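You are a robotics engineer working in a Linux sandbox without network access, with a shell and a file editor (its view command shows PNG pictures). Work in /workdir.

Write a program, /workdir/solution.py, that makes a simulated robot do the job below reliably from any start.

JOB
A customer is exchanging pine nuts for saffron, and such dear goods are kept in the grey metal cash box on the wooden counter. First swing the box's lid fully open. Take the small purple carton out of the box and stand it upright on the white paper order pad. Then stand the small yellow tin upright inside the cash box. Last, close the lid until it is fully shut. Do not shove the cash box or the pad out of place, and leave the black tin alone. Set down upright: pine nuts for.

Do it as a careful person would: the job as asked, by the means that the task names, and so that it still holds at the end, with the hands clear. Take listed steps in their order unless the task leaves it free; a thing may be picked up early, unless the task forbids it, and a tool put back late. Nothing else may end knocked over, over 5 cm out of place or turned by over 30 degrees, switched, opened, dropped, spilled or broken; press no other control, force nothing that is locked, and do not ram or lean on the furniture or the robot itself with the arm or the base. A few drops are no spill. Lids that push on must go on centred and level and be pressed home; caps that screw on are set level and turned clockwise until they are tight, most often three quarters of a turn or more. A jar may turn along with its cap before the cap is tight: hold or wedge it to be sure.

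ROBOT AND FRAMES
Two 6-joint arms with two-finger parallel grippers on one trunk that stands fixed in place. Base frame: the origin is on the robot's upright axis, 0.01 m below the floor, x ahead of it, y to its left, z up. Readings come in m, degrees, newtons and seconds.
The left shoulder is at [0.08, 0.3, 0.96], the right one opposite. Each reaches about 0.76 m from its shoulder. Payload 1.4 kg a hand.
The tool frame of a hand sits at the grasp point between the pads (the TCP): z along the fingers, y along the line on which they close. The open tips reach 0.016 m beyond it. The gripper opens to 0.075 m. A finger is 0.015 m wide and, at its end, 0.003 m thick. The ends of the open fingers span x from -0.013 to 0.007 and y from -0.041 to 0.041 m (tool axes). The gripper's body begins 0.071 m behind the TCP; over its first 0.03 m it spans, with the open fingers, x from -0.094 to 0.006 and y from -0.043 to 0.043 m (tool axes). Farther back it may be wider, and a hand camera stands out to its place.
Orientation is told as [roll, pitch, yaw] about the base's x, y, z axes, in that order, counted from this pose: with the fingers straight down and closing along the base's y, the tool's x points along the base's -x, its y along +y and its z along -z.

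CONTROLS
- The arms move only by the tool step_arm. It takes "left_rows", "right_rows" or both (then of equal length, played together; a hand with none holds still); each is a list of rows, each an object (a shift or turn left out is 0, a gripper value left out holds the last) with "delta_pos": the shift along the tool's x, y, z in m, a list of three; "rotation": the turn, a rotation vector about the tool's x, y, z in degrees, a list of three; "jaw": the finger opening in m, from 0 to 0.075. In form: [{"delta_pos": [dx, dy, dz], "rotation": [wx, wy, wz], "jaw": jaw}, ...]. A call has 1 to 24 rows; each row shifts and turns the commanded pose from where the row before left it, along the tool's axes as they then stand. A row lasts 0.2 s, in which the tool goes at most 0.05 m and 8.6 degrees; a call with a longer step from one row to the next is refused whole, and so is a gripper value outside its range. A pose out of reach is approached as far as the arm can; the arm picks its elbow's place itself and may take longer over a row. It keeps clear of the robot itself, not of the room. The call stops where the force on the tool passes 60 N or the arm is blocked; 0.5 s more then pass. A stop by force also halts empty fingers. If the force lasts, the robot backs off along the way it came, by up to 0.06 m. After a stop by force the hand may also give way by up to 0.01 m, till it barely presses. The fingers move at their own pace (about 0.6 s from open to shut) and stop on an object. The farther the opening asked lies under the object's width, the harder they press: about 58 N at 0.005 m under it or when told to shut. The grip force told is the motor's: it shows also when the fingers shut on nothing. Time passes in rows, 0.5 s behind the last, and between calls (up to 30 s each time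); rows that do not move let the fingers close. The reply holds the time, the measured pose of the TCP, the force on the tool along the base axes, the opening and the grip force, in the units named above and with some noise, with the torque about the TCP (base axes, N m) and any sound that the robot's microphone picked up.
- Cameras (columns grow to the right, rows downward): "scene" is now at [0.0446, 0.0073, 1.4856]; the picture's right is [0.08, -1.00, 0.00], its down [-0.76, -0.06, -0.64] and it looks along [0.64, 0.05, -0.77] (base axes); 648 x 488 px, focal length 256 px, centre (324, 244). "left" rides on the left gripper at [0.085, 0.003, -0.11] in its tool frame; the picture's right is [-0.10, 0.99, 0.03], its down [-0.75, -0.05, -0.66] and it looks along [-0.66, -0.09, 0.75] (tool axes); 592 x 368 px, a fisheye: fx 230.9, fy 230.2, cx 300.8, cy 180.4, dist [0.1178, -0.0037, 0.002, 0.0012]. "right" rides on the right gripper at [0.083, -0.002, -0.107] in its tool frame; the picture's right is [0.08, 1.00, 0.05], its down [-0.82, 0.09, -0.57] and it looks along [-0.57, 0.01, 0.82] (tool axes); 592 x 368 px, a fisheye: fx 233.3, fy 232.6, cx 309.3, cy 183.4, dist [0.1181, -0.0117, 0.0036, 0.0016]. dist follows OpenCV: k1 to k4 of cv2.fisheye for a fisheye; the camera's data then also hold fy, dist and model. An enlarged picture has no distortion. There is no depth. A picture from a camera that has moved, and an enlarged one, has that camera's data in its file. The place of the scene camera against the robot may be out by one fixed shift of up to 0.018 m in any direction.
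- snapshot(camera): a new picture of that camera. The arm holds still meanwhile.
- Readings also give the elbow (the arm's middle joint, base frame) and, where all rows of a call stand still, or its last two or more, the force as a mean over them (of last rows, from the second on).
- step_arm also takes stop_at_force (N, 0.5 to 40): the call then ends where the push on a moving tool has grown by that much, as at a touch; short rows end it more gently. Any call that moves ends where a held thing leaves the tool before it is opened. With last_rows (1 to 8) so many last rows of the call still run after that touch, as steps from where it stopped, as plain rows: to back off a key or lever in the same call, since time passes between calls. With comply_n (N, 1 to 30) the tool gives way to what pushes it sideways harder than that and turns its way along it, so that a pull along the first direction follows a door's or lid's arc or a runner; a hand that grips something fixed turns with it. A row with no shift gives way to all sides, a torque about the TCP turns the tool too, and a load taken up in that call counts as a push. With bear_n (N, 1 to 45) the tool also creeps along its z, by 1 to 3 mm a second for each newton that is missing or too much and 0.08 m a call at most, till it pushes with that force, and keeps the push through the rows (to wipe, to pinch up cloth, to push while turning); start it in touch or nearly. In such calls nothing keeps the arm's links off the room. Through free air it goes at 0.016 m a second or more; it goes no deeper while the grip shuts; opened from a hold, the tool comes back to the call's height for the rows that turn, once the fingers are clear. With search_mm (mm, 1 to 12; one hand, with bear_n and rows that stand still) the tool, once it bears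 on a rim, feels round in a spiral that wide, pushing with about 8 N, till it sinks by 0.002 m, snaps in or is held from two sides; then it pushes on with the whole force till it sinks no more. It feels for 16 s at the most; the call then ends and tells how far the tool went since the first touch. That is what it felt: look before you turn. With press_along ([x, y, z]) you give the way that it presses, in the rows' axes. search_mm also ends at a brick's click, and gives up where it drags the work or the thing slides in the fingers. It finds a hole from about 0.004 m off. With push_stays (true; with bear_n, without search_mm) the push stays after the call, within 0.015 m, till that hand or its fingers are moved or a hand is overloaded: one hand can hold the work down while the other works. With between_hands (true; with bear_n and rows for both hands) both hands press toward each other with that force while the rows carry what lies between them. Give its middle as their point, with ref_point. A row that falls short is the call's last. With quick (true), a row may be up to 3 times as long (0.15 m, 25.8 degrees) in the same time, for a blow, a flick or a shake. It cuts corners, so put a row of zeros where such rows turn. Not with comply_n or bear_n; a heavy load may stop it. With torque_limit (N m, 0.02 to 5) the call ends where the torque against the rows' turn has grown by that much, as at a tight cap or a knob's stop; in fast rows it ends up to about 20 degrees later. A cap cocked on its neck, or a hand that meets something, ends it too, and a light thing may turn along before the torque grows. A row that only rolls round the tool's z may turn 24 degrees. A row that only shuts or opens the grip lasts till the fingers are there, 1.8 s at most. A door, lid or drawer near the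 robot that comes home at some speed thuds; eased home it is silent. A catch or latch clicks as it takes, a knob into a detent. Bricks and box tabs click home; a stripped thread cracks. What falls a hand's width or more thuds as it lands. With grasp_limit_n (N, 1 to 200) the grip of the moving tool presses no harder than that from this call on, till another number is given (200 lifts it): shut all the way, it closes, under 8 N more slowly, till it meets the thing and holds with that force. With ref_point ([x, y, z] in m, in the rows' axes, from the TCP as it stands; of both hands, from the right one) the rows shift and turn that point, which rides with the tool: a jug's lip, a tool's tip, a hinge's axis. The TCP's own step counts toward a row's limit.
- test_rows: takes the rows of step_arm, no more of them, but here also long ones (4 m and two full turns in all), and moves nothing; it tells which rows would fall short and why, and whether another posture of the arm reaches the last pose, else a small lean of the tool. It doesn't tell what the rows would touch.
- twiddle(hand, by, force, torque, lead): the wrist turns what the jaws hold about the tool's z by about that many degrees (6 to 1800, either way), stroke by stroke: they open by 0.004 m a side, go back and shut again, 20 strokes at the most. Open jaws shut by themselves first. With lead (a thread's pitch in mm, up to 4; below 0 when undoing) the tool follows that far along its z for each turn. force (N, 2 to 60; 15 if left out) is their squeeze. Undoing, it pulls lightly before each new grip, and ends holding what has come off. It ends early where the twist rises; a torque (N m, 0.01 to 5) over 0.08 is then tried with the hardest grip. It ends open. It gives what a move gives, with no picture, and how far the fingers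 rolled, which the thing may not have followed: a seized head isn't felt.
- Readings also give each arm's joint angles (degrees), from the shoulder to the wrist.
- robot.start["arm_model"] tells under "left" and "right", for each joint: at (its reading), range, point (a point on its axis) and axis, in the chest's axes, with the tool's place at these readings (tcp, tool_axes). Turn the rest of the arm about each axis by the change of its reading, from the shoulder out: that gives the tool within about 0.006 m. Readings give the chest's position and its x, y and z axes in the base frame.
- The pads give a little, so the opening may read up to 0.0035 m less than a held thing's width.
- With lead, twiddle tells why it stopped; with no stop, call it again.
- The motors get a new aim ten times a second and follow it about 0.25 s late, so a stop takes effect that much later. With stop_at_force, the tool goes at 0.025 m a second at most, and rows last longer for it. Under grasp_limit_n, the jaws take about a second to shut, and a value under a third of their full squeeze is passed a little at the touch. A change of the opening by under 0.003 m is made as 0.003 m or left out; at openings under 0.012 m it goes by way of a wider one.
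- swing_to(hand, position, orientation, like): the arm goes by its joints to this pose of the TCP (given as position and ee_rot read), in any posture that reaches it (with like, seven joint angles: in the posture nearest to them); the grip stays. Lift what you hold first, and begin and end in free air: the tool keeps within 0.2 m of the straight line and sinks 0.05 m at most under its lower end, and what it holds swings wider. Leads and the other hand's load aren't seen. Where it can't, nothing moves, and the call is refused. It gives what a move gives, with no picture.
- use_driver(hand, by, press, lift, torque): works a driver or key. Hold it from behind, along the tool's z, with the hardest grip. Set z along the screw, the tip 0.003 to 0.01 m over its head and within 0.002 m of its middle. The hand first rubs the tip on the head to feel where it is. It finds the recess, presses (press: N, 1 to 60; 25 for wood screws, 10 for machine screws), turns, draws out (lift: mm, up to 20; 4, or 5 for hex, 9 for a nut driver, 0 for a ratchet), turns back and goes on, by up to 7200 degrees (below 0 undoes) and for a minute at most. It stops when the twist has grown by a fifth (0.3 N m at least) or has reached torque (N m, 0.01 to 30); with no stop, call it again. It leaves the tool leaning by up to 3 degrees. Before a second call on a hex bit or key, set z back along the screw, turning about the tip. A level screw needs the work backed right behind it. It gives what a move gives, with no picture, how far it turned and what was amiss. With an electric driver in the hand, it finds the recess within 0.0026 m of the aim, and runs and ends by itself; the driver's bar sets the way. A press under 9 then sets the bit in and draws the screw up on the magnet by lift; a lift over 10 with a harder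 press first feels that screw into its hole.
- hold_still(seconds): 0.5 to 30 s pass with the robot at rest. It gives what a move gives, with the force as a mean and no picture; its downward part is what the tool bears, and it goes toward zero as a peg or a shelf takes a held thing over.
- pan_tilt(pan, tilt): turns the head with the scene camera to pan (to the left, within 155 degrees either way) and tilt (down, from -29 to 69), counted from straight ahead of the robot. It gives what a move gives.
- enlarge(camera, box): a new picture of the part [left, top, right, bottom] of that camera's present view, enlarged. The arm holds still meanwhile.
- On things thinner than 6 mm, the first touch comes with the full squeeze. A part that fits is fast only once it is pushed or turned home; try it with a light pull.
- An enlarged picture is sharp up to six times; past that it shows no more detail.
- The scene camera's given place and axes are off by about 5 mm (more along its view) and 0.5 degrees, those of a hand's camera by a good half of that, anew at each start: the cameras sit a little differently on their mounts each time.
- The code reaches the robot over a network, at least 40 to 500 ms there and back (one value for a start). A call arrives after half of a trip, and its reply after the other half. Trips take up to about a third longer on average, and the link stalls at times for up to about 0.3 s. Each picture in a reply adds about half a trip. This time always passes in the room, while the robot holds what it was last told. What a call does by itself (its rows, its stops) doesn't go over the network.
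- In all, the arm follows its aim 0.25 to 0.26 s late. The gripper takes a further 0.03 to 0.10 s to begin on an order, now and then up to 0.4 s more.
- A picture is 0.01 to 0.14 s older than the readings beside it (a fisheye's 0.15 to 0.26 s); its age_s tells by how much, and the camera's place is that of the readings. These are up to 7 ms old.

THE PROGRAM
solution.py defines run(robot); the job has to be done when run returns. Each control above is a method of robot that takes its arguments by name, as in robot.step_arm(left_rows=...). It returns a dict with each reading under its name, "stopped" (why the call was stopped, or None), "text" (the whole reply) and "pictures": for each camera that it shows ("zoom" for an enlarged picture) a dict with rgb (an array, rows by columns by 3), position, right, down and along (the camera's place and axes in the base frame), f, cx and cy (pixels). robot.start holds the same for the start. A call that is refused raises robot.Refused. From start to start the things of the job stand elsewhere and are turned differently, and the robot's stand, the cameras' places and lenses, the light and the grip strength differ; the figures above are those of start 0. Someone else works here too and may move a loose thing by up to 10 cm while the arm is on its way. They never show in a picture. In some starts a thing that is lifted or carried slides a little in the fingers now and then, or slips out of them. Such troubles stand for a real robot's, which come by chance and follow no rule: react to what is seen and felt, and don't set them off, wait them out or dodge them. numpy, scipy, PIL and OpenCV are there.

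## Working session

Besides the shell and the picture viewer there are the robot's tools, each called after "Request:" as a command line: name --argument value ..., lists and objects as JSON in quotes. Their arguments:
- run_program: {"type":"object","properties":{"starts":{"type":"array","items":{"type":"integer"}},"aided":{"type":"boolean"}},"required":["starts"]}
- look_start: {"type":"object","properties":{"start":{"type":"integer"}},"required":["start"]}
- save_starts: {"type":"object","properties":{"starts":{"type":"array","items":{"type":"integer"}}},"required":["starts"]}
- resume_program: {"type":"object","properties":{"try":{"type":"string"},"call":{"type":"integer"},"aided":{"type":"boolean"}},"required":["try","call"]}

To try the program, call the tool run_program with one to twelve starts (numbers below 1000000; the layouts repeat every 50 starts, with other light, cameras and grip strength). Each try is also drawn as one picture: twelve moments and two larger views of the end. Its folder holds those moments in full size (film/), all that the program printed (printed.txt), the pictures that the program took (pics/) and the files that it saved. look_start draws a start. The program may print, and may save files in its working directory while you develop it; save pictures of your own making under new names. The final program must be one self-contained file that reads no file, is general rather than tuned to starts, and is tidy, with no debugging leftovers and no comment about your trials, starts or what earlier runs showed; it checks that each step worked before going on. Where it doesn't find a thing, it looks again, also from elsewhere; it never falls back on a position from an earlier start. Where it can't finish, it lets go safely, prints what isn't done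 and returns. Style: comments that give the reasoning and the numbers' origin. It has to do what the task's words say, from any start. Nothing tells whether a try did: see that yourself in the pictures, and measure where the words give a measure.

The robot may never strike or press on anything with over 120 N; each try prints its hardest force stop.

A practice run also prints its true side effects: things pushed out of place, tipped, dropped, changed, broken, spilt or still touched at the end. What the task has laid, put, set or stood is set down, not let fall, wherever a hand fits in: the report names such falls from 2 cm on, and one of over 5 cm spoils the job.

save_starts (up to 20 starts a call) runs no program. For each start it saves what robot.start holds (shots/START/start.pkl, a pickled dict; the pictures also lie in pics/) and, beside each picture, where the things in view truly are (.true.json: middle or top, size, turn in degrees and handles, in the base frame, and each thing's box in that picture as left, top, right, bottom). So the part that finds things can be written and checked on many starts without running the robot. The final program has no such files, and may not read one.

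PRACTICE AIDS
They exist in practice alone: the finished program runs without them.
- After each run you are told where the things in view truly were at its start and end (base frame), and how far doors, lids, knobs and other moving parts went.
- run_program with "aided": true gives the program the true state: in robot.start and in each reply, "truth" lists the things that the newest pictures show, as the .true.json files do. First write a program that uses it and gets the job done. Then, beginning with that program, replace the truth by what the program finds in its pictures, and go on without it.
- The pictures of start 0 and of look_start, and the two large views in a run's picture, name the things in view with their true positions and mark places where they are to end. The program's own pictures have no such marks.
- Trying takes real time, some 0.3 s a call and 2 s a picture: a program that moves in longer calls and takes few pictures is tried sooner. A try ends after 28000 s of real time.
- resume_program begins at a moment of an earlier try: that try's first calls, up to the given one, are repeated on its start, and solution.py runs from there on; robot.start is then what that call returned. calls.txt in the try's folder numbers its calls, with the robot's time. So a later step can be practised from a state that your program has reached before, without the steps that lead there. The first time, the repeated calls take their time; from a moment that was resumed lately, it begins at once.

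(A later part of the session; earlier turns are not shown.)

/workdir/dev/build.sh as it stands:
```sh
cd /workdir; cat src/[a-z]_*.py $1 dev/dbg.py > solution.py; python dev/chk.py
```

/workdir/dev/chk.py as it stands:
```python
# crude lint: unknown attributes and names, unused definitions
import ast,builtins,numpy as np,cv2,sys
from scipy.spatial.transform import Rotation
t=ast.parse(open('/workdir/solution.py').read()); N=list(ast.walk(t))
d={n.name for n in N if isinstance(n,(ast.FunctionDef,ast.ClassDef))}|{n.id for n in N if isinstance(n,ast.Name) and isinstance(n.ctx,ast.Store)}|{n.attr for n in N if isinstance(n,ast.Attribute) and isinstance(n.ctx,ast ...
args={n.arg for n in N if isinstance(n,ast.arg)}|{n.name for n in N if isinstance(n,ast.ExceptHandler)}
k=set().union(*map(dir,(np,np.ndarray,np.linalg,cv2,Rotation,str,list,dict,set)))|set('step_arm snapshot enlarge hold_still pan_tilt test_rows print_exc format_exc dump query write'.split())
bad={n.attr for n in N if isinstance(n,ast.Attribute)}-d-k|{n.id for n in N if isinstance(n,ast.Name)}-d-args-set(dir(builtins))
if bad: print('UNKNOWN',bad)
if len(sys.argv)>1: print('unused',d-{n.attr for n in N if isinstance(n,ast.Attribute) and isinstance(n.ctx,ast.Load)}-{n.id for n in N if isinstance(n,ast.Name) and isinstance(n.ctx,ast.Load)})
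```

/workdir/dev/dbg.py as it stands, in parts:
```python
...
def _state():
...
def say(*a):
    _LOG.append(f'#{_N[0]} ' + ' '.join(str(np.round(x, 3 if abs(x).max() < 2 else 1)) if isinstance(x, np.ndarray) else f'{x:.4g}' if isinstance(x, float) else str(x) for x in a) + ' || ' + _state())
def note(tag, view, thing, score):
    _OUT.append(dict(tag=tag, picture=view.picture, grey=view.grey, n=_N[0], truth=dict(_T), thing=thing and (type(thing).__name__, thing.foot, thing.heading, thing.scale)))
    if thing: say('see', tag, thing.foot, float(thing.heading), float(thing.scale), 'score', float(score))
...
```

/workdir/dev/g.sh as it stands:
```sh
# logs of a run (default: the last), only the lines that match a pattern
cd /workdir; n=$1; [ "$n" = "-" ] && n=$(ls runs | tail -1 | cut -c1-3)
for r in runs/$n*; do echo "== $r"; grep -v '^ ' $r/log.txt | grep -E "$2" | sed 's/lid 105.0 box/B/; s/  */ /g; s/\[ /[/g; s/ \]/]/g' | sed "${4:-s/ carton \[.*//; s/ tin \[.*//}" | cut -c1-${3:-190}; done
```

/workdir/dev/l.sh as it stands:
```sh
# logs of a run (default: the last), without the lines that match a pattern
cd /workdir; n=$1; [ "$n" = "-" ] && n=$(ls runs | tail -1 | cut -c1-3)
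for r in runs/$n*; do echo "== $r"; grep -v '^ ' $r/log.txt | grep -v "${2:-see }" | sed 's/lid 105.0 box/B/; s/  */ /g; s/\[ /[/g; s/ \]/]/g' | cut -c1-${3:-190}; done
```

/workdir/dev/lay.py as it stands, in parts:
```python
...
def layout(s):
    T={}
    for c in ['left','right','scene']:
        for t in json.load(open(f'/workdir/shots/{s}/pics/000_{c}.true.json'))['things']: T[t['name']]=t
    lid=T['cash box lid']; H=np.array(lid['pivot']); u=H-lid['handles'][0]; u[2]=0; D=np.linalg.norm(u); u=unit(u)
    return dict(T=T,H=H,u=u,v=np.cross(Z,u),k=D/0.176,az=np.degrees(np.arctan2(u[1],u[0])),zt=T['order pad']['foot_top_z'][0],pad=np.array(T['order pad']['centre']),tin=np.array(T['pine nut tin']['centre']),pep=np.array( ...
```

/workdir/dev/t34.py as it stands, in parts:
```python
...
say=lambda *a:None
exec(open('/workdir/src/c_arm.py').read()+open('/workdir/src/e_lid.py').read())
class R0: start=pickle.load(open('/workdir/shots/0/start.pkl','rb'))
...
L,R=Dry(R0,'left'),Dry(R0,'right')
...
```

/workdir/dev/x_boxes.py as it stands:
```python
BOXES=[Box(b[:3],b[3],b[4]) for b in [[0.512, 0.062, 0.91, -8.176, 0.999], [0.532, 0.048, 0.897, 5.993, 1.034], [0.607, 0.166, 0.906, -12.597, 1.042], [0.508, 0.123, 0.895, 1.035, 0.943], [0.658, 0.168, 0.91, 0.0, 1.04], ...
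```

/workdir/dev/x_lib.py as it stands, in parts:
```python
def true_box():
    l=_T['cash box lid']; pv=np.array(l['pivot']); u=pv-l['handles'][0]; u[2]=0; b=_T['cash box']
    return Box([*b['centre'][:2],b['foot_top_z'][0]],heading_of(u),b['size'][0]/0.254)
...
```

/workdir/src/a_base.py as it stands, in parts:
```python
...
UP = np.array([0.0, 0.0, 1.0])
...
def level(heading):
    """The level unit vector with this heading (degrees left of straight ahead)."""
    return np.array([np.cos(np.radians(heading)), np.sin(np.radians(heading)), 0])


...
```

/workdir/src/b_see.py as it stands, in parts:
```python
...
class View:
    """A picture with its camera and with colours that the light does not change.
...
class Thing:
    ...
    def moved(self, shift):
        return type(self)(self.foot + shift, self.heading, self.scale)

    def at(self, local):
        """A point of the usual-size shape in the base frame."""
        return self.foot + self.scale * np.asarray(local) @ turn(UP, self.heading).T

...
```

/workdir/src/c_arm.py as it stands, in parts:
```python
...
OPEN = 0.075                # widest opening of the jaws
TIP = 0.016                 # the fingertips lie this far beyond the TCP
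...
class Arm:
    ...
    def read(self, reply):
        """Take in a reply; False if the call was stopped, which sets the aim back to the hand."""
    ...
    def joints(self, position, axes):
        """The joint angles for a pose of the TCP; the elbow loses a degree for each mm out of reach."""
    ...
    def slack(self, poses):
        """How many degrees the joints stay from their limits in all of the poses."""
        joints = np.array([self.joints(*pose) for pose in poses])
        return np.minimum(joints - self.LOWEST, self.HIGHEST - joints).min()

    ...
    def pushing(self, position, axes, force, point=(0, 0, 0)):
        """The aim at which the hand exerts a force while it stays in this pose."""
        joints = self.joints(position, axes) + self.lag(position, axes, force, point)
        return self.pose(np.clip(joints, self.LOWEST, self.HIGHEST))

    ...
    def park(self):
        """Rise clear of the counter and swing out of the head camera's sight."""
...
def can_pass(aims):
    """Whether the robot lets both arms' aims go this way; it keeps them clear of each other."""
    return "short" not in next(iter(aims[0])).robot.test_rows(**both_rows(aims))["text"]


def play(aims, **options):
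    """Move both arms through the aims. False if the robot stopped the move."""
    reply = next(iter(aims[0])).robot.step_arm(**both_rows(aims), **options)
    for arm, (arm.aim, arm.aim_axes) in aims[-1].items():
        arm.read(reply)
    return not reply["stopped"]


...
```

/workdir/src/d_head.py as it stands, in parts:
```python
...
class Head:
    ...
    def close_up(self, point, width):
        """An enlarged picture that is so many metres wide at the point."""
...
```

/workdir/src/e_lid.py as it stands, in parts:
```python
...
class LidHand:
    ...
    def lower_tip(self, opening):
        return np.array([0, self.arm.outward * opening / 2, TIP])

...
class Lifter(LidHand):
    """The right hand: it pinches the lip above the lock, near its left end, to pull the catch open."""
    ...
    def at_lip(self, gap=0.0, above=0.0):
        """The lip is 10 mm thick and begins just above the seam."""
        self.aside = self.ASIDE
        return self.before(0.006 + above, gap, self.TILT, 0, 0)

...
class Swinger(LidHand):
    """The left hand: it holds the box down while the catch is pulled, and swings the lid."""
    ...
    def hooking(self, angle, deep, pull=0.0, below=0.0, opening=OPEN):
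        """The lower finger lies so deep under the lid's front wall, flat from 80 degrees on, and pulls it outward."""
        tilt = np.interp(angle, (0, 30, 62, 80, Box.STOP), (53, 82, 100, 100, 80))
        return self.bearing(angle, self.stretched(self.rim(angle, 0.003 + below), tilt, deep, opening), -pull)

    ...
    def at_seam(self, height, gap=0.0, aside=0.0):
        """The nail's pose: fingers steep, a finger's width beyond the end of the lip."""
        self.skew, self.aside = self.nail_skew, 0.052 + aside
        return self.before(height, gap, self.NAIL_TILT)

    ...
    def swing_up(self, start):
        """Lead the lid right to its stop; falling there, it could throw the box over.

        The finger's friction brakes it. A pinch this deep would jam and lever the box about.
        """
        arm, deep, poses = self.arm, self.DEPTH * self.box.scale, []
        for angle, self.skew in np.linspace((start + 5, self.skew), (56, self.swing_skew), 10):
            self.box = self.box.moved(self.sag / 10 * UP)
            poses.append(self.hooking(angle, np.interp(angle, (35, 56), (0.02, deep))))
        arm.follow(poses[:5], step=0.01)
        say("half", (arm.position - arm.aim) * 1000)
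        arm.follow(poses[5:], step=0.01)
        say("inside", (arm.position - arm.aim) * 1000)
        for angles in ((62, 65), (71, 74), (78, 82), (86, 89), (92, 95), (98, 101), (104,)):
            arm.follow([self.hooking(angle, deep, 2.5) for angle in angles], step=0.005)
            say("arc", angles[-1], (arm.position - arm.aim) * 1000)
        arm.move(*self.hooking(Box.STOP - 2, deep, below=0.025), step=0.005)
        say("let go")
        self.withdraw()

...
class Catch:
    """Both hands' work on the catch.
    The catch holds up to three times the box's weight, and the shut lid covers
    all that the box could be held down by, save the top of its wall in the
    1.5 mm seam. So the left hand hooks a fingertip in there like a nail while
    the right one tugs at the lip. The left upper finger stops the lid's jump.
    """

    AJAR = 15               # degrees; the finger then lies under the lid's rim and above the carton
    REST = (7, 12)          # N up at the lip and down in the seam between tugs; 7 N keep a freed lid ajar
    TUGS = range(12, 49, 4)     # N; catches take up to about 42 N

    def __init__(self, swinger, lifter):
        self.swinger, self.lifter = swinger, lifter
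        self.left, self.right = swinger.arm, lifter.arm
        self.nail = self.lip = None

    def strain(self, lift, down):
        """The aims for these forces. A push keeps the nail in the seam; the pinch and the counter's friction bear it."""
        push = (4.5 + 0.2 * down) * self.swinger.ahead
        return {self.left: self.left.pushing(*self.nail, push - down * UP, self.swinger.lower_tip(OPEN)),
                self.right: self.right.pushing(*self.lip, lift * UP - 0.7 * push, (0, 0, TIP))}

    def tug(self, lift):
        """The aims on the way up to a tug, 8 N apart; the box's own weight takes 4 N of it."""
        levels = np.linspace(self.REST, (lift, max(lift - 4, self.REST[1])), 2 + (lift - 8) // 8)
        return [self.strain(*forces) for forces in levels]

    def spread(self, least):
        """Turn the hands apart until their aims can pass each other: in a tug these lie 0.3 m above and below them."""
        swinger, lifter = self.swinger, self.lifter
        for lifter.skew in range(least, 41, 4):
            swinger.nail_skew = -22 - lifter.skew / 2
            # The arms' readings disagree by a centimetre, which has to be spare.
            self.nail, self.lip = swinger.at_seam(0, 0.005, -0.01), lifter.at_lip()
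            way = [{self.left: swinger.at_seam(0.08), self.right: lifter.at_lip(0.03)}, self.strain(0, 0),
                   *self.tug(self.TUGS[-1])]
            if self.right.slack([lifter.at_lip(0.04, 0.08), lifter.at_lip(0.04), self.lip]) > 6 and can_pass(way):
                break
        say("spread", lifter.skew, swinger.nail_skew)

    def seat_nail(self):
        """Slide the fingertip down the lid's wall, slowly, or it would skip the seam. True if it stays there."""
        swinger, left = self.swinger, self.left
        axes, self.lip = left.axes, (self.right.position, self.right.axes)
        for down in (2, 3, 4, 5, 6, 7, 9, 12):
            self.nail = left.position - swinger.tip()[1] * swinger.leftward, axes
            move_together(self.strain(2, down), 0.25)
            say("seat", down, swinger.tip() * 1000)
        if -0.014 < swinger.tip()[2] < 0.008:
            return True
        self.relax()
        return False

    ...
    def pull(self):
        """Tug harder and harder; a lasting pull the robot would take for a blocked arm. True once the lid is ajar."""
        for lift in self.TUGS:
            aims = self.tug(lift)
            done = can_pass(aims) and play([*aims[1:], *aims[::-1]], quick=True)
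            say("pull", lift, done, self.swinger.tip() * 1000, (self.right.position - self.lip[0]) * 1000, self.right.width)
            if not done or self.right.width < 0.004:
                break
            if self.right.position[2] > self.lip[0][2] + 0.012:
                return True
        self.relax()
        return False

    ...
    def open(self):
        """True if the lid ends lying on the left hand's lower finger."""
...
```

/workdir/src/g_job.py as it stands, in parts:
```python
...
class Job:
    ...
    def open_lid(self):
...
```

```bash
cd /workdir && grep -A14 'range' runs/086_start97/log.txt | tail -14; grep -E 'arc|let go|!!' runs/086_start52/log.txt | cut -c1-100; sh dev/g.sh - 'spread|lip |top |seat 12|relaxed|gone 1|lifter gone|let go|pushed|aside|pinched|out |Fail' 120 | grep -v -A200 'start52' | sed -n '/start56/,/start97/p'
```

```text
 [ 27.   -3.3  73.3  80.7  -4.7  -3.6]
 [ 25.2   1.7  67.4  82.   -6.9  -5.7]
 [ 23.3   6.7  61.5  83.4  -9.   -7.9]
 [ 21.5  11.7  55.6  84.7 -11.2 -10. ]
 [ 19.6  16.7  49.7  86.  -13.4 -12.1]
 [ 17.8  21.7  43.8  87.3 -15.5 -14.2]
 [ 16.   26.7  37.9  88.6 -17.7 -16.3]
 [ 14.1  31.7  32.   89.9 -19.9 -18.5]
 [ 12.3  36.7  26.1  91.2 -22.  -20.6]
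 [ 10.4  41.7  20.2  92.5 -24.2 -22.7]
 [  8.6  43.9  19.7  91.1 -26.4 -24.8]
 [  6.7  46.4  19.1  89.6 -28.6 -26.9]
 [  4.9  45.6  25.1  84.9 -30.7 -29.1]
 [  3.1  44.8  31.   80.1 -32.9 -31.2]
#119 arc 65 [  7.6  -2.4 -56.3] || lid 56.9 box 2,-15 y-3 t0
#120 arc 74 [  4.4  -1.7 -28.8] || lid 71.7 box 2,-15 y-3 t0
#121 arc 82 [  4.4  -2.4 -28.3] || lid 81.0 box 2,-15 y-3 t0
#122 arc 89 [  2.8  -0.4 -18.6] || lid 105.0 box 2,-15 y-3 t0 carton [0.587, 0.157, 0.941] t0 y76
#123 arc 95 [  3.1  -0.6 -19.1] || lid 105.0 box 2,-15 y-3 t0
#124 arc 101 [  4.2  -0.9 -19. ] || lid 105.0 box 2,-15 y-3 t0
#125 arc 104 [  2.9   0.2 -17.8] || lid 105.0 box 2,-15 y-3 t0
#126 let go || lid 104.8 box 2,-15 y-3 t0
#128 !! None ['heard: click'] || lid -0.0 box 2,-15 y-3 t0 carton [0.586, 0.158, 0.941] t0 y75
== runs/086_start56
#15 spread 6 -25 || lid -0.0 box 0,0 y0 t0
#79 lip 0.0079 [-1.3 1.7 -3.6] || lid -0.0 box 5,2 y0 t0
#88 top [-0.092 0.65 -0.945] || lid -0.0 box 5,2 y0 t0
#102 seat 12 [1.8 8.8 -1.9] || lid 0.0 box 5,2 y0 t0
#113 relaxed [16.2 -2.4 10.7] [6.4 1.6 34.7] 0.0076 || lid 10.8 box 9,1 y-1 t0
#116 gone 1 || lid 11.2 box 10,1 y-1 t0
#120 lifter gone [19.8 -4.3 17.2] || lid 11.5 box 11,1 y-1 t0
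#130 let go || B 13,1 y-2 t0
#133 pushed [11.7 3.3 0.] || B 13,1 y-2 t0
#235 aside 0 || B 13,1 y-2 t0
#243 pinched 0.0145 [-0.9 -4.1 -18.4] || B 16,2 y-2 t0
#252 out heard: click || lid -0.0 box 6,4 y-1 t0
== runs/086_start61
#17 spread 14 -29 || lid -0.0 box 0,0 y0 t0
#100 lip 0.0084 [-0.3 3.4 -7.1] || lid -0.0 box 4,1 y0 t0
#108 top [0.3 2.1 -3.] || lid -0.0 box 4,1 y0 t0
#121 seat 12 [2.9 8.3 -3.8] || lid -0.0 box 4,1 y0 t0
#128 relaxed [12.7 1.7 8.6] [4.6 -1.9 32.8] 0.0084 || lid 9.8 box 6,0 y-1 t0
#131 gone 1 || lid 9.9 box 9,-3 y-1 t0
#135 lifter gone [18.4 -2.5 16.] || lid 10.0 box 9,-3 y-2 t0
#145 let go || B 14,-4 y-3 t0
#148 pushed [15. 1.7 0.] || B 14,-4 y-3 t0
#401 aside 0 || B 14,-4 y-3 t0
#409 pinched 0.0132 [-1.1 0.3 -10.8] || B 15,-4 y-3 t0
#418 out heard: click || lid -0.0 box 1,-3 y1 t0
== runs/086_start62
#15 spread 6 -25 || lid -0.0 box 0,0 y0 t0
#75 lip 0.0122 [0.2 2.6 0.1] || lid -0.0 box 5,0 y-1 t0
#84 top [1.5 2.2 -1.9] || lid -0.0 box 5,0 y-1 t0
#96 seat 12 [-0.6 6.7 -1.2] || lid -0.0 box 6,0 y-1 t0
#101 relaxed [13.6 -3.9 16.2] [6.7 -2. 34.4] 0.0075 || lid 10.3 box 9,-2 y-1 t0
#104 gone 1 || lid 10.3 box 9,-3 y-2 t0
#109 lifter gone [22.7 -5.8 17.1] || lid 10.5 box 9,-3 y-2 t0
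#119 let go || B 9,-3 y-2 t0
#122 pushed [10. -1.7 0.] || B 9,-3 y-2 t0
#225 aside 0 || B 9,-3 y-2 t0
#233 pinched 0.0173 [1.4 -4.1 -20.1] || lid 104.9 box 13,-4 y-1 t0
#242 out heard: click || lid -0.0 box 6,2 y-4 t0
== runs/086_start77
#15 spread 6 -25 || lid -0.0 box 0,0 y0 t0
#129 lip 0.0076 [1.63 -0.831 1.935] || lid 0.0 box 11,1 y-1 t0
#140 top [0.9 -0.3 -4.4] || lid -0.0 box 11,1 y-1 t0
#152 seat 12 [6.8 7.3 0.6] || lid 0.1 box 12,0 y-1 t0
#155 relaxed [17.6 -5.5 15.5] [5.3 -1. 38.9] 0.007 || lid 13.0 box 12,-4 y-3 t0
#158 gone 1 || lid 13.2 box 12,-4 y-3 t0
#162 lifter gone [26.9 -8.9 20.3] || lid 13.9 box 12,-4 y-3 t0
#172 let go || B 10,-2 y-3 t0
#175 pushed [10. 1.7 0.] || B 10,-2 y-3 t0
#276 aside 0 || B 10,-2 y-3 t0
#284 pinched 0.0139 [-0.3 -3.6 -24.8] || B 15,-2 y-3 t0
#293 out heard: click || lid -0.0 box 9,1 y-4 t0
== runs/086_start80
#20 spread 34 -39 || lid -0.0 box 0,0 y0 t0
#85 lip 0 [7.9 -0.5 5.1] || lid -0.0 box 5,0 y0 t0
#117 lip 0.0078 [1.6 3.2 1.4] || lid 0.1 box 8,-1 y0 t1
#127 top [4.9 -2.5 6.9] || lid 0.0 box 9,-1 y0 t1
#138 seat 12 [-5.5 4.3 0.5] || lid 0.1 box 11,-2 y0 t0
#141 relaxed [3.4 -2.8 11.9] [4.5 -2.1 36.8] 0.0072 || lid 13.1 box 12,-4 y-1 t0
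#144 gone 1 || lid 13.7 box 15,-9 y-2 t0
#148 lifter gone [14.6 -8.5 18.7] || lid 13.9 box 15,-10 y-2 t0
#158 let go || B 16,-10 y-2 t0
#161 pushed [15. -8.3 0.] || B 16,-10 y-2 t0
<run_path>.Failure: the purple carton does not get to its place
== runs/086_start94
#17 spread 14 -29 || lid -0.0 box 0,0 y0 t0
#128 lip 0.0075 [-0.6 2.9 -7.4] || lid 0.0 box 3,0 y-1 t0
#138 top [-1.1 2.2 -13.] || lid 0.0 box 3,0 y-1 t0
#151 seat 12 [7.5 8.5 -2.8] || lid 0.2 box 3,0 y-1 t0
#154 relaxed [17.4 -2.9 14.4] [5.4 0.3 31.4] 0.0077 || lid 9.9 box 5,0 y-2 t0
#157 gone 1 || lid 10.0 box 6,0 y-2 t0
#161 lifter gone [19.6 -7.1 19.] || lid 10.0 box 6,0 y-2 t0
#171 let go || B 11,-1 y-4 t0
#174 pushed [11.7 5. 0.] || B 11,-1 y-4 t0
#374 aside 0 || B 11,-1 y-4 t0
#382 pinched 0.0131 [-0.6 2.9 -16.8] || B 15,-1 y-3 t0
#391 out heard: click || lid -0.0 box 11,0 y-3 t0
== runs/086_start97
```

```bash
cd /workdir && grep -v '^ ' runs/086_start80/log.txt | sed -n '/pushed/,$p' | grep -v -E 'see (yellow|hand|down)|go [0-9]' | sed 's/lid 105.0 box/B/; s/  */ /g; s/\[ /[/g; s/ \]/]/g' | cut -c1-200 | head -40
```

```text
#161 pushed [15. -8.3 0.] || B 16,-10 y-2 t0
#163 wood behind 0 || B 16,-10 y-2 t0
#166 see purple carton [0.537 0.129 0.9] -23.2 0.947 score 0.975 || B 16,-10 y-2 t0
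#167 plan direct 115 52.03 ('left', 0.062499454020994064) [54. 12.8 93.5 -23.2 39.] [53.2 9. 93.8 -30. 39.] || B 16,-10 y-2 t0
#170 sight [-14. 2.5 -3.2] -0.6224 0.7002 0.625 || B 16,-10 y-2 t0
#170 offset [3.5 -4.2 -3.2] || B 16,-10 y-2 t0
#173 sight [1.122 -1.276 -1.262] -0.2133 0.8255 0.7083 || B 16,-10 y-2 t0
#190 lowered [-3. 0.2 0. 0.9 3. 1.3 4.2 5.4 4.4 8.2 6.3 8.4 8.7 8.7 9.3 7.6] || B 16,-10 y-2 t0
#190 down [-0.4 0.3 -3.1] || B 16,-10 y-2 t0
#193 gripped 0.0631 0.0625 || B 16,-10 y-2 t0 carton [0.54, 0.118, 0.933] t0 y68
#194 holding 0.0631 || B 16,-10 y-2 t0 carton [0.54, 0.119, 1.025] t1 y68
#195 holding 0.0631 || B 16,-10 y-2 t0 carton [0.53, 0.081, 1.037] t1 y61
#206 lowered [-2.9 1.2 1.5 2.6 0.5 2.7 3.4 4.1 4.5] || B 16,-10 y-2 t0 carton [0.533, 0.08, 0.955] t1 y61
#216 held up [3.3 4.9 4.9 7. 6.6 7.3 10.8 14.6 17.8 21.2] || B 16,-10 y-2 t0 carton [0.54, 0.076, 0.933] t0 y61
#216 standing [6.9 -4.7 -8.8] || B 16,-10 y-2 t0
#218 released || B 16,-10 y-2 t0
#219 risen || B 16,-10 y-2 t0
#223 see purple carton [0.534 0.082 0.9] -29.14 0.9471 score 0.975 || B 16,-10 y-2 t0
#224 plan direct 70 51.78 ('left', 0.06251151721190866) [53.8 8. 93.5 -29.1 32.] [53.2 9. 93.8 -30. 32.] || B 16,-10 y-2 t0
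#227 sight [-3.7 4.2 6.2] -0.3807 0.9708 0.75 || B 16,-10 y-2 t0
#227 offset [0.933 -1.347 1.806] || B 16,-10 y-2 t0
#230 sight [2.7 -1.1 -3.6] -0.09166 0.9405 1 || B 16,-10 y-2 t0
#245 lowered [5.5 2.9 2.1 3.3 1.6 -0.2 0.4 -0.8 -0.1 -0.7 0.5] || B 16,-10 y-2 t0
#245 down [0.114 -0.15 0.047] || B 16,-10 y-2 t0
#248 gripped 0.0631 0.06251 || B 16,-10 y-2 t0 carton [0.538, 0.072, 0.933] t0 y62
#249 holding 0.0631 || B 16,-10 y-2 t0 carton [0.544, 0.07, 1.024] t0 y62
#250 holding 0.0631 || B 16,-10 y-2 t0 carton [0.531, 0.081, 1.026] t1 y61
#258 lowered [-3.9 -5.4 -3.2 -5.1 -5.8 -5.1] || B 16,-10 y-2 t0 carton [0.533, 0.083, 0.957] t1 y61
#268 held up [-6. -4.6 -4.3 -4.9 -5.4 -4.7 -1. 2.8 6.4 9.9] || B 16,-10 y-2 t0 carton [0.538, 0.081, 0.933] t0 y61
#268 standing [4.8 -1.7 -8.1] || B 16,-10 y-2 t0
#270 released || B 16,-10 y-2 t0
#271 risen || B 16,-10 y-2 t0
#275 see purple carton [0.533 0.087 0.9] -29.13 0.9474 score 0.975 || B 16,-10 y-2 t0
#276 plan direct 63 50.33 ('left', 0.06252776566946755) [53.6 8.5 93.5 -29.1 32.] [53.2 9. 93.8 -30. 32.] || B 16,-10 y-2 t0
#279 sight [-2.2 -0.4 0.8] -0.4466 0.9625 0.75 || B 16,-10 y-2 t0
#279 offset [1.4 -2.8 -1.] || B 16,-10 y-2 t0
#282 sight [2.1 -1.2 -1.] 0.07275 0.9322 0.9917 || B 16,-10 y-2 t0
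#296 lowered [0.2 0. -2.3 -2.7 -2.8 -3.9 -1.6 0.2 -1. -1.5 -2.2] || B 16,-10 y-2 t0
#296 down [-0.36 0.132 -1.111] || B 16,-10 y-2 t0
#299 gripped 0.0631 0.06253 || B 16,-10 y-2 t0 carton [0.536, 0.076, 0.933] t0 y61
```

```bash
cd /workdir/dev && cat > t35.py <<'EOF'
from t34 import *
for s in range(50):
    ly=layout(s); box=true_box(ly); box=box.moved(0.012*level(box.heading)); a,b=Swinger(L,None,box),Lifter(R,None,box); T=ly['T']
    a.aside=0.052; p,ax=a.hooking(103,0.029,below=0.025)
    sl=[round(L.slack([(p-k*ax[:,2],ax)])) for k in (0,.015,.03,.045,.06)]
    if min(sl)<4 or s==2: print(s,box.foot,round(box.heading),a.swing_skew,sl,L.joints(p,ax).round(),L.joints(p-.06*ax[:,2],ax).round(),round(np.degrees(np.arcsin(ax[2,2]))))
EOF
python t35.py; cd ..; sed -n '124,131p' runs/086_start52/calls.txt; ls runs/086_start52/film
```

```text
2 [0.62 0.16 0.91] -13 0 [11, 25, 29, 29, 29] [ -4.  57.  30.  10.  -9. -89.] [ -3.  35.  67.  -5. -10. -89.] -7
124 143.7 s step_arm
125 144.7 s step_arm
126 147.7 s step_arm
127 149.7 s step_arm
128 153.3 s step_arm
129 153.4 s enlarge
130 154.6 s pan_tilt
131 154.7 s snapshot
00_0s.png
01_12s.png
02_27s.png
03_46s.png
04_67s.png
05_83s.png
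06_108s.png
07_129s.png
08_153s.png
09_159s.png
10_199s.png
11_232s.png
```

```bash
cd /workdir && python - <<'EOF'
import cv2,numpy as np
ims=[cv2.imread(f'runs/086_start52/film/{n}.png') for n in ('06_108s','07_129s','08_153s')]
print(ims[0].shape)
cv2.imwrite('pics/m.png',np.hstack([cv2.resize(i[90:330,130:400],None,fx=2,fy=2,interpolation=cv2.INTER_CUBIC) for i in ims]))
EOF
```

```text
(400, 640, 3)
```

View /workdir/pics/m.png

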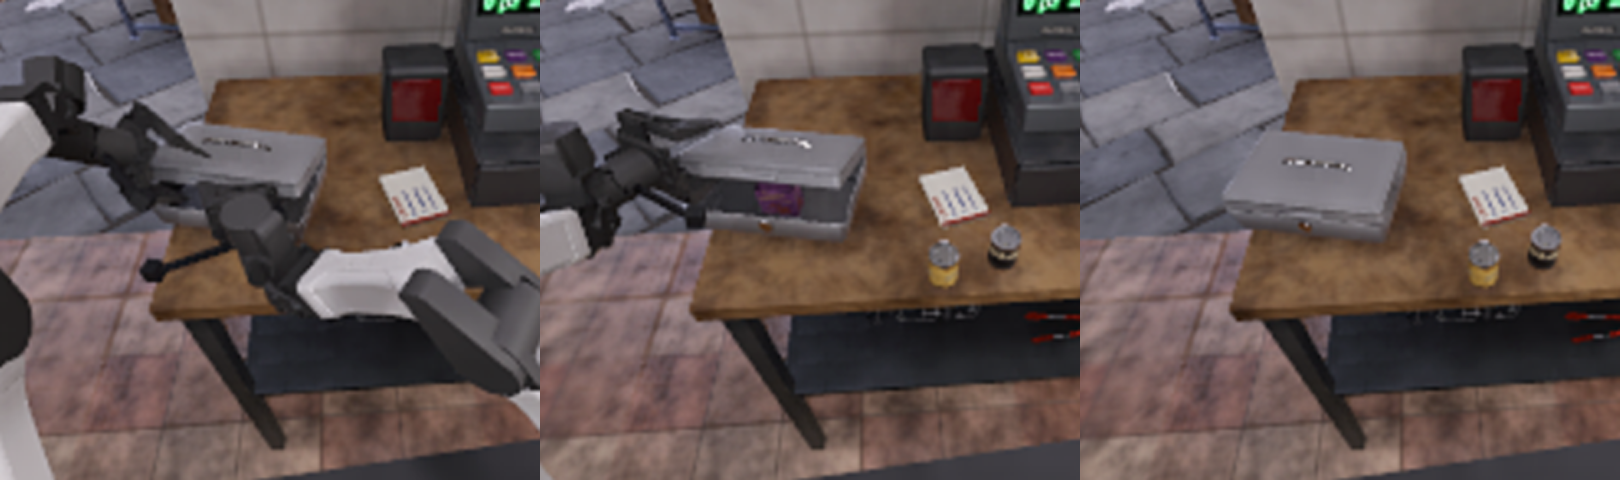

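```bash
cd /workdir && for r in runs/085* runs/086*; do echo -n "${r##*start}: "; grep -E 'half|inside|arc' $r/log.txt | head -9 | sed -E 's/.*\[ *[-0-9.]+ +[-0-9.]+ +([-0-9]+)[.0-9]* *\] \|\| lid ([0-9]+).*/\1@\2/' | tr '\n' ' '; echo; done
```

```text
50: -27@29 -16@49 -37@58 -35@68 -37@76 -37@83 -37@89 -37@96 -37@99 
59: -32@28 -20@49 -33@63 -33@72 -37@80 -37@87 -38@92 -37@99 -42@105 
64: -38@24 -19@46 -40@56 -37@65 -35@73 -33@80 -32@85 -30@91 -29@94 
65: -20@29 -17@49 -21@63 -23@72 -25@80 -27@87 -28@92 -29@98 -29@101 
52: -44@22 -40@41 -56@56 -28@71 -28@81 -18@105 -19@105 -19@105 -17@105 
56: -16@33 -9@51 -27@61 -28@70 -30@78 -32@86 -32@91 -33@97 -33@100 
61: -22@29 -15@47 -31@60 -29@69 -30@77 -31@84 -30@90 -29@95 -29@98 
62: -22@31 -10@50 -33@61 -32@70 -35@78 -36@85 -37@92 -38@98 -38@101 
77: -23@31 -13@51 -38@60 -37@70 -39@78 -40@85 -41@91 -41@97 -41@100 
80: -18@30 -10@50 -32@58 -30@67 -31@75 -30@82 -29@89 -29@95 -29@98 
94: -23@29 -14@50 -34@62 -34@71 -36@79 -37@86 -35@90 -32@94 -34@97 
97: 
```

```bash
cd /workdir && python - <<'EOF'
s=open('dev/dbg.py').read()
s=s.replace("def note(tag","""    if a and a[0] in globals().get('_TAGS', ()):
        h = _JOB[0].head; note(str(a[:2]), h.close_up(_JOB[0].lid.seen.at((-0.05, 0.05, 0.12)), 0.45), None, 0)
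        note('left', View(h.robot.snapshot(camera='left')['pictures']['left']), None, 0)
def note(tag""",1)
open('dev/dbg.py','w').write(s)
open('dev/x_shots.py','w').write("""TRIES=1
_JOB=[]; _TAGS=('relaxed','propped','gone 1','half','inside','arc')
def run(robot):
    job=Job(robot); _JOB.append(job); job.open_lid(); print('RES',_state()[:40])
""")
s=open('src/e_lid.py').read()
s=s.replace('''say("half", (arm.position - arm.aim) * 1000)''','''say("half", (arm.position - arm.aim) * 1000, arm.joints(arm.position, arm.axes) - arm.joints(arm.aim, arm.aim_axes))''')
s=s.replace('''say("inside", (arm.position - arm.aim) * 1000)''','''say("inside", (arm.position - arm.aim) * 1000, arm.joints(arm.position, arm.axes) - arm.joints(arm.aim, arm.aim_axes))''')
s=s.replace('''say("arc", angles[-1], (arm.position - arm.aim) * 1000)''','''say("arc", angles[-1], (arm.position - arm.aim) * 1000, arm.joints(arm.position, arm.axes) - arm.joints(arm.aim, arm.aim_axes))''')
open('src/e_lid.py','w').write(s)
EOF
sh dev/build.sh dev/x_shots.py
```

```text
(no output)
```

Request:
run_program --starts '[52]' --aided true

```text
start 52: the program ran to its end; ended at 132 s after 125 calls; force stops 0; side effects: none; picture: runs/087_start52/film.png
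truly, at the start (base frame, m): cash box lid middle [0.603, 0.167, 0.987], turned to -0.0 degrees (shut 0.0, open 105.0); saffron carton middle [0.584, 0.171, 0.941], turned 78.0 degrees; order pad middle [0.576, -0.146, 0.91], turned 11.0 degrees; pine nut tin middle [0.411, -0.099, 0.936], turned 180.0 degrees; pepper tin middle [0.43, -0.199, 0.936], turned 132.0 degrees; cash box middle [0.605, 0.167, 0.934], turned -102.0 degrees; cash register drawer middle [0.647, -0.448, 0.941], slid to 0.0 (shut 0.0, open 0.24); cash register void key middle [0.648, -0.298, 1.075], slid to -0.0 (shut 0.0, open 0.004); cash register drawer release key middle [0.645, -0.35, 1.075], slid to -0.0 (shut 0.0, open 0.004); cash register total key middle [0.638, -0.454, 1.075], slid to -0.0 (shut 0.0, open 0.004); cash register bag key middle [0.698, -0.301, 1.075], slid to -0.0 (shut 0.0, open 0.004); cash register juice key middle [0.695, -0.353, 1.075], slid to -0.0 (shut 0.0, open 0.004); cash register chestnuts key middle [0.692, -0.405, 1.075], slid to -0.0 (shut 0.0, open 0.004)
truly, at the end (base frame, m): cash box lid middle [0.611, 0.167, 0.987], turned to -0.0 degrees (shut 0.0, open 105.0); order pad middle [0.576, -0.146, 0.91], turned 11.0 degrees; pine nut tin middle [0.411, -0.099, 0.936], turned 180.0 degrees; pepper tin middle [0.43, -0.199, 0.936], turned 132.0 degrees; cash register total key middle [0.638, -0.454, 1.075], slid to -0.0 (shut 0.0, open 0.004); cash register drawer release key middle [0.645, -0.35, 1.075], slid to -0.0 (shut 0.0, open 0.004); cash register void key middle [0.648, -0.298, 1.075], slid to -0.0 (shut 0.0, open 0.004); cash register drawer middle [0.647, -0.448, 0.941], slid to 0.0 (shut 0.0, open 0.24); cash register parsley key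 middle [0.688, -0.457, 1.075], slid to -0.0 (shut 0.0, open 0.004); cash register chestnuts key middle [0.692, -0.405, 1.075], slid to -0.0 (shut 0.0, open 0.004); cash register juice key middle [0.695, -0.353, 1.075], slid to -0.0 (shut 0.0, open 0.004); cash register bag key middle [0.698, -0.301, 1.075], slid to -0.0 (shut 0.0, open 0.004)
truly, parts that move: cash box lid turns from 0 (shut) to 105 (open) degrees: -0 at the start, -0 to 0.1 on the way, -0 at the end; cash register drawer slides from 0 (shut) to 240 (open) mm: 0 at the start, 0 to 0 on the way, 0 at the end; cash register void key slides from 0 (shut) to 4 (open) mm: -0 at the start, -0 to -0 on the way, -0 at the end; cash register drawer release key slides from 0 (shut) to 4 (open) mm: -0 at the start, -0 to -0 on the way, -0 at the end; cash register total key slides from 0 (shut) to 4 (open) mm: -0 at the start, -0 to -0 on the way, -0 at the end; cash register bag key slides from 0 (shut) to 4 (open) mm: -0 at the start, -0 to -0 on the way, -0 at the end; cash register juice key slides from 0 (shut) to 4 (open) mm: -0 at the start, -0 to -0 on the way, -0 at the end; cash register chestnuts key slides from 0 (shut) to 4 (open) mm: -0 at the start, -0 to -0 on the way, -0 at the end
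Failure('the lid does not come up')
```

```bash
cd /workdir && sh dev/l.sh - 'see ' 150; sed -n '105,125p' runs/087_start52/calls.txt | tr '\n' ';'
```

```text
== runs/087_start52
#21 spread 30 -37 || lid -0.0 box 0,0 y0 t0
#28 lock shift [0.4 1.6 3.3] 0.8965 || lid -0.0 box 0,0 y0 t0
#56 touched 4.2 [5.8 -0.4 2.5] || lid -0.0 box 4,-2 y0 t0 carton [0.588, 0.17, 0.941] t0 y78
#59 lock shift [0. 0. 0.] 0.7038 || lid -0.0 box 4,-2 y0 t0
#59 touch height -0.01946 || lid -0.0 box 4,-2 y0 t0
#67 lock shift [1.1 4.9 6.7] 0.5916 || lid -0.0 box 4,-2 y0 t0
#84 touched 1 [-5.9 7.8 6.2] || lid -0.0 box 6,0 y-1 t0 carton [0.591, 0.171, 0.941] t0 y77
#85 lip 0.0087 [1.3 7.8 3.3] || lid 0.0 box 8,0 y-2 t0 carton [0.593, 0.172, 0.941] t0 y76
#92 held up [-4.8 -4.9 -1.2 2.9 7.1] || lid -0.0 box 8,0 y-2 t0
#92 top [-0.6 3. 2.1] || lid -0.0 box 8,0 y-2 t0
#97 nail [-2.1 1.9 13.7] [4.3 33. 66.7 51.4 -33.3 -44.7] || lid 0.0 box 8,0 y-2 t0
#98 seat 2 [-2.3 3.1 11.1] || lid 0.0 box 9,0 y-2 t0
#99 seat 3 [-3. 4.5 6.3] || lid 0.0 box 9,0 y-2 t0
#100 seat 4 [-3.9 5.3 -1.1] || lid 0.0 box 9,0 y-2 t0
#101 seat 5 [-3.7 5.4 -1.8] || lid 0.0 box 9,0 y-2 t0
#102 seat 6 [-4.2 5.6 -2.6] || lid 0.0 box 9,0 y-2 t0
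#103 seat 7 [-4.2 5.8 -3.] || lid 0.0 box 9,0 y-2 t0
#104 seat 9 [-3.9 6.2 -3.4] || lid 0.0 box 9,0 y-2 t0
#105 seat 12 [-4.2 6.5 -3.9] || lid 0.0 box 9,0 y-2 t0
#107 pull 12 True [-4.1 6.3 -3.9] [-4. 4.7 5.1] 0.0085 || lid 0.1 box 9,0 y-2 t0
#109 pull 16 True [-4.1 6.3 -3.9] [-3.9 4.8 4.7] 0.0085 || lid 0.1 box 9,0 y-2 t0
#110 pull 20 False [-4.1 6.3 -3.9] [-3.9 4.8 4.7] 0.0085 || lid 0.1 box 9,0 y-2 t0
#113 gone 1 || lid -0.0 box 9,0 y-2 t0
#117 gone 2 || lid -0.0 box 9,0 y-2 t0
#119 lifter gone [-4.5 4.5 -1.2] || lid -0.0 box 9,0 y-2 t0
#123 pushed [8.3 1.7 0.] || lid -0.0 box 9,0 y-2 t0
#125 wood behind 1 || lid -0.0 box 9,0 y-2 t0
Traceback (most recent call last):
<run_path>.Failure: the lid does not come up

#125 end || lid -0.0 box 9,0 y-2 t0
105 104.7 s step_arm;106 104.8 s test_rows;107 106.0 s step_arm;108 106.1 s test_rows;109 107.7 s step_arm;110 107.8 s test_rows;111 109.8 s step_arm;112 110.6 s step_arm;113 111.6 s step_arm;114 111.7 s enlarge;115 111.8 s snapshot;116 113.3 s step_arm;117 116.0 s step_arm;118 120.6 s step_arm;119 125.4 s step_arm;120 127.4 s step_arm;121 128.4 s step_arm;122 130.4 s step_arm;123 130.6 s enlarge;124 131.8 s pan_tilt;125 131.9 s snapshot;
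```

```bash
cd /workdir && grep -h -i -E 'short|would' runs/07*/log.txt runs/08[0-4]*/log.txt runs/07*/printed.txt runs/08[0-4]*/printed.txt 2>/dev/null | cut -c1-420 | sort | uniq | head -6; cat dev/x_test.py; cat dev/x_boxes.py
```

```text
#5 15 2 -1 left hand would fall short: row 11, 12 (row 11: the arm would meet the other arm; short by 0.009 m and 2.0 degrees; another posture of the arm reaches the last pose)
#7 14 -10 -13 left hand would fall short: row 11, 12 (row 11: the arm would meet the other arm; short by 0.015 m and 3.0 degrees; another posture of the arm reaches the last pose)
right hand would fall short: row 7, 8, 9, 10, 11 (row 7: the arm would meet the other arm; short by 0.004 m and 1.0 degrees; another posture of the arm reaches the last pose) || lid -0.0 box 0,0 y0 t0
right hand would fall short: row 8, 9, 10, 11 (row 8: the arm would meet the other arm; short by 0.007 m and 1.0 degrees; another posture of the arm reaches the last pose) || lid -0.0 box 0,0 y0 t0 carton [0.472, 0.125, 0.934] t0 y89 tin [0.432, -0.126, 0.931] t0 y-48
def trial(robot,job,box,sb,sa,ta,ya,yb=0.018,tb=85,show=False):
    L,R=job.left,job.right; keep=[(a.aim,a.aim_axes) for a in (L,R)]
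    a=LidHand(L,None,box); b=LidHand(R,None,box); a.skew,a.aside,b.skew,b.aside=sa,ya,sb,yb; u=a.ahead
    nail,lip=a.before(0,0,ta),b.before(0.006,0,tb,0,0); seq=[(a.before(0.08,0,ta),b.before(0.006,0.03,tb,0,0)),(nail,lip)]; lv=[(2,6),(3,12)]+[(l,max(12,l-4)) for l in range(6,41,2)]
    for l,d in lv:
        P=(4.5+0.2*d)*u; seq.append((L.pushing(*nail,P-d*UP,a.lower_tip(OPEN)),R.pushing(*lip,l*UP-0.7*P,(0,0,TIP))))
    t=robot.test_rows(left_rows=L.rows([s[0] for s in seq],9,None,999),right_rows=R.rows([s[1] for s in seq],9,None,999))['text']
    for arm,k in zip((L,R),keep): arm.aim,arm.aim_axes=k
    return t
def run(robot):
    import re
    job=Job(robot); job.right.park(); job.left.park()
    for n in (0,2,5,6,14,15,19,27,29,30,33,43,44,45):
        out=[]
        for sb,sa in ((-10,-30),(0,-10),(0,-20),(0,-30),(10,-10),(10,-20),(10,-30)):
            t=trial(robot,job,BOXES[n],sb,sa,42,0.055)
            out.append(','.join(l[0]+re.search(r'row (\d+)',l)[1]+('c' if 'other arm' in l else 'j') for l in t.splitlines() if 'short' in l) or 'ok')
        say(n,round(BOXES[n].heading),' '.join(f'{o:10s}' for o in out))
BOXES=[Box(b[:3],b[3],b[4]) for b in [[0.512, 0.062, 0.91, -8.176, 0.999], [0.532, 0.048, 0.897, 5.993, 1.034], [0.607, 0.166, 0.906, -12.597, 1.042], [0.508, 0.123, 0.895, 1.035, 0.943], [0.658, 0.168, 0.91, 0.0, 1.04], [0.457, 0.085, 0.891, 13.637, 0.988], [0.509, 0.048, 0.908, 20.794, 0.96], [0.585, 0.03, 0.892, 4.879, 0.935], [0.544, 0.046, 0.905, 8.842, 1.035], [0.574, -0.013, 0.906, -11.616, 1.044], [0.556, 0.043, 0.896, -10.389, 1.04], [0.626, 0.177, 0.904, -6.447, 1.012], [0.566, -0.017, 0.902, -8.667, 0.943], [0.552, 0.097, 0.904, 17.374, 0.97], [0.56, -0.036, 0.898, 4.97, 1.049], [0.494, 0.125, 0.9, -0.666, 0.977], [0.551, -0.016, 0.905, -7.042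, 0.973], [0.602, 0.074, 0.897, 0.0, 1.011], [0.587, 0.092, 0.907, 0.345, 0.943], [0.568, 0.118, 0.906, 14.121, 0.932], [0.582, 0.018, 0.909, 1.888, 1.035], [0.601, 0.096, 0.892, 0.674, 0.966], [0.567, 0.093, 0.898, 11.101, 0.915], [0.56, -0.032, 0.892, -3.576, 1.002], [0.538, 0.072, 0.901, -1.432, 0.909], [0.565, 0.026, 0.893, 6.116, 0.96], [0.584, 0.146, 0.89, -2.444, 0.933], [0.513, -0.084, 0.909, 4.289, 0.912], [0.561, 0.036, 0.9, 5.677, 0.976], [0.666, 0.101, 0.901, 8.438, 1.045], [0.546, 0.126, 0.9, -20.681, 0.917], [0.58, 0.084, 0.91, -12.745, 0.979], [0.583, 0.015, 0.894, -17.636, 1.031], [0.56, 0.043, 0.907, 20.638, 0.935], [0.539, -0.001, 0.9, 7.907, 1.033], [0.517, 0.048, 0.892, -1.695, 0.961], [0.567, 0.105, 0.904, -1.725, 0.944], [0.496, 0.059, 0.903, 8.667, 0.943], [0.525, 0.001, 0.898, 14.808, 1.023], [0.535, 0.015, 0.9, 7.21, 0.951], [0.535, 0.06, 0.899, -12.734, 1.031], [0.503, -0.003, 0.91, -14.47, 0.91], [0.556, 0.127, 0.9, 3.489, 0.934], [0.617, -0.045, 0.892, 6.226, 0.943], [0.655, 0.17, 0.902, -6.491, 0.955], [0.553, 0.006, 0.902, -19.739, 1.026], [0.596, 0.067, 0.89, -3.198, 1.019], [0.592, 0.119, 0.891, -22.73, 0.912], [0.526, 0.03, 0.894, -0.69, 0.943], [0.548, 0.024, 0.898, 11.957, 0.987]]]
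```

```bash
cd /workdir && python - <<'EOF'
s=open('src/e_lid.py').read()
old=s[s.index("    def strain(self, lift, down):"):s.index("    def seat_nail(self):")]
new='''    def strain(self, lift, down):
        """The aims for these forces.

        A push keeps the nail in the seam; the pinch and the counter's friction bear it.
        The hands also pull apart along the seam, which helps their aims to pass each other.
        """
        push, apart = (4.5 + 0.2 * down) * self.swinger.ahead, min(0.3 * lift, self.APART) * self.swinger.leftward
        return {self.left: self.left.pushing(*self.nail, push + apart - down * UP, self.swinger.lower_tip(OPEN)),
                self.right: self.right.pushing(*self.lip, lift * UP - apart - 0.7 * push, (0, 0, TIP))}

    def tug(self, lift):
        """The aims from rest up to a tug and back, 8 N apart; the box's own weight takes 4 N of it."""
        levels = np.linspace(self.REST, (lift, max(lift - 4, self.REST[1])), 2 + (lift - 8) // 8)
        return [self.strain(*forces) for forces in (*levels[1:], *levels[::-1])]

    def spread(self, least):
        """Turn the hands apart until their aims can pass each other: in a tug these lie 0.3 m above and below them."""
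        swinger, lifter = self.swinger, self.lifter
        for lifter.skew in range(least, 41, 4):
            swinger.nail_skew = -22 - lifter.skew / 2
            # The arms' readings disagree by up to 2 cm, which has to be spare.
            self.nail, self.lip = swinger.at_seam(0, 0.005, -self.SPARE), lifter.at_lip()
            way = [{self.left: swinger.at_seam(0.06, 0.03), self.right: lifter.at_lip(0.03)}, self.strain(0, 0),
                   *self.tug(self.TUGS[-1])]
            if self.right.slack([lifter.at_lip(0.04, 0.08), lifter.at_lip(0.04), self.lip]) > 6 and can_pass(way):
                break
        say("spread", lifter.skew, swinger.nail_skew)

'''
s=s.replace(old,new)
s=s.replace("done = can_pass(aims) and play([*aims[1:], *aims[::-1]], quick=True)","done = can_pass(aims) and play(aims, quick=True)")
s=s.replace("    TUGS = range(12, 49, 4)","    APART, SPARE = 5, 0.02\n    TUGS = range(12, 49, 4)")
open('src/e_lid.py','w').write(s)
open('dev/x_test.py','w').write('''def run(robot):
    job=Job(robot); job.right.park(); job.left.park(); res=[]
    for n in (0,2,11,15,30,31,44,45,47):
        out=[]
        for Catch.APART,Catch.SPARE in ((0,0.02),(3,0.02),(5,0.02),(5,0.03)):
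            c=Catch(Swinger(job.left,None,BOXES[n]),Lifter(job.right,None,BOXES[n])); c.spread(6); out.append(c.lifter.skew)
        res.append((n,out))
    print(res)
''')
EOF
sh dev/build.sh "dev/x_boxes.py dev/x_test.py"
```

```text
UNKNOWN {'_JOB'}
```

Request:
run_program --starts '[52]' --aided true

```text
start 52: the program ran to its end; ended at 26 s after 109 calls; force stops 0; side effects: none; picture: runs/088_start52/film.png
truly, at the start (base frame, m): cash box lid middle [0.603, 0.167, 0.987], turned to -0.0 degrees (shut 0.0, open 105.0); saffron carton middle [0.584, 0.171, 0.941], turned 78.0 degrees; order pad middle [0.576, -0.146, 0.91], turned 11.0 degrees; pine nut tin middle [0.411, -0.099, 0.936], turned 180.0 degrees; pepper tin middle [0.43, -0.199, 0.936], turned 132.0 degrees; cash box middle [0.605, 0.167, 0.934], turned -102.0 degrees; cash register drawer middle [0.647, -0.448, 0.941], slid to 0.0 (shut 0.0, open 0.24); cash register void key middle [0.648, -0.298, 1.075], slid to -0.0 (shut 0.0, open 0.004); cash register drawer release key middle [0.645, -0.35, 1.075], slid to -0.0 (shut 0.0, open 0.004); cash register total key middle [0.638, -0.454, 1.075], slid to -0.0 (shut 0.0, open 0.004); cash register bag key middle [0.698, -0.301, 1.075], slid to -0.0 (shut 0.0, open 0.004); cash register juice key middle [0.695, -0.353, 1.075], slid to -0.0 (shut 0.0, open 0.004); cash register chestnuts key middle [0.692, -0.405, 1.075], slid to -0.0 (shut 0.0, open 0.004)
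truly, at the end (base frame, m): cash box lid middle [0.603, 0.167, 0.987], turned to -0.0 degrees (shut 0.0, open 105.0); saffron carton middle [0.584, 0.171, 0.941], turned 78.0 degrees; order pad middle [0.576, -0.146, 0.91], turned 11.0 degrees; pine nut tin middle [0.411, -0.099, 0.936], turned 180.0 degrees; pepper tin middle [0.43, -0.199, 0.936], turned 132.0 degrees; cash register total key middle [0.638, -0.454, 1.075], slid to -0.0 (shut 0.0, open 0.004); cash register drawer release key middle [0.645, -0.35, 1.075], slid to -0.0 (shut 0.0, open 0.004); cash register void key middle [0.648, -0.298, 1.075], slid to -0.0 (shut 0.0, open 0.004); cash register drawer middle [0.647, -0.448, 0.941], slid to 0.0 (shut 0.0, open 0.24); cash register parsley key middle [0.688, -0.457, 1.075], slid to -0.0 (shut 0.0, open 0.004); cash register chestnuts key middle [0.692, -0.405, 1.075], slid to -0.0 (shut 0.0, open 0.004); cash register juice key middle [0.695, -0.353, 1.075], slid to -0.0 (shut 0.0, open 0.004); cash register bag key middle [0.698, -0.301, 1.075], slid to -0.0 (shut 0.0, open 0.004)
truly, parts that move: cash box lid turns from 0 (shut) to 105 (open) degrees: -0 at the start, -0 to -0 on the way, -0 at the end; cash register drawer slides from 0 (shut) to 240 (open) mm: 0 at the start, 0 to 0 on the way, 0 at the end; cash register void key slides from 0 (shut) to 4 (open) mm: -0 at the start, -0 to -0 on the way, -0 at the end; cash register drawer release key slides from 0 (shut) to 4 (open) mm: -0 at the start, -0 to -0 on the way, -0 at the end; cash register total key slides from 0 (shut) to 4 (open) mm: -0 at the start, -0 to -0 on the way, -0 at the end; cash register bag key slides from 0 (shut) to 4 (open) mm: -0 at the start, -0 to -0 on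 the way, -0 at the end; cash register juice key slides from 0 (shut) to 4 (open) mm: -0 at the start, -0 to -0 on the way, -0 at the end; cash register chestnuts key slides from 0 (shut) to 4 (open) mm: -0 at the start, -0 to -0 on the way, -0 at the end
[(0, [6, 6, 6, 10]), (2, [34, 18, 14, 18]), (11, [14, 14, 10, 14]), (15, [6, 6, 6, 10]), (30, [34, 18, 18, 22]), (31, [10, 10, 10, 10]), (44, [18, 14, 10, 14]), (45, [10, 10, 10, 10]), (47, [38, 38, 22, 22])]
```

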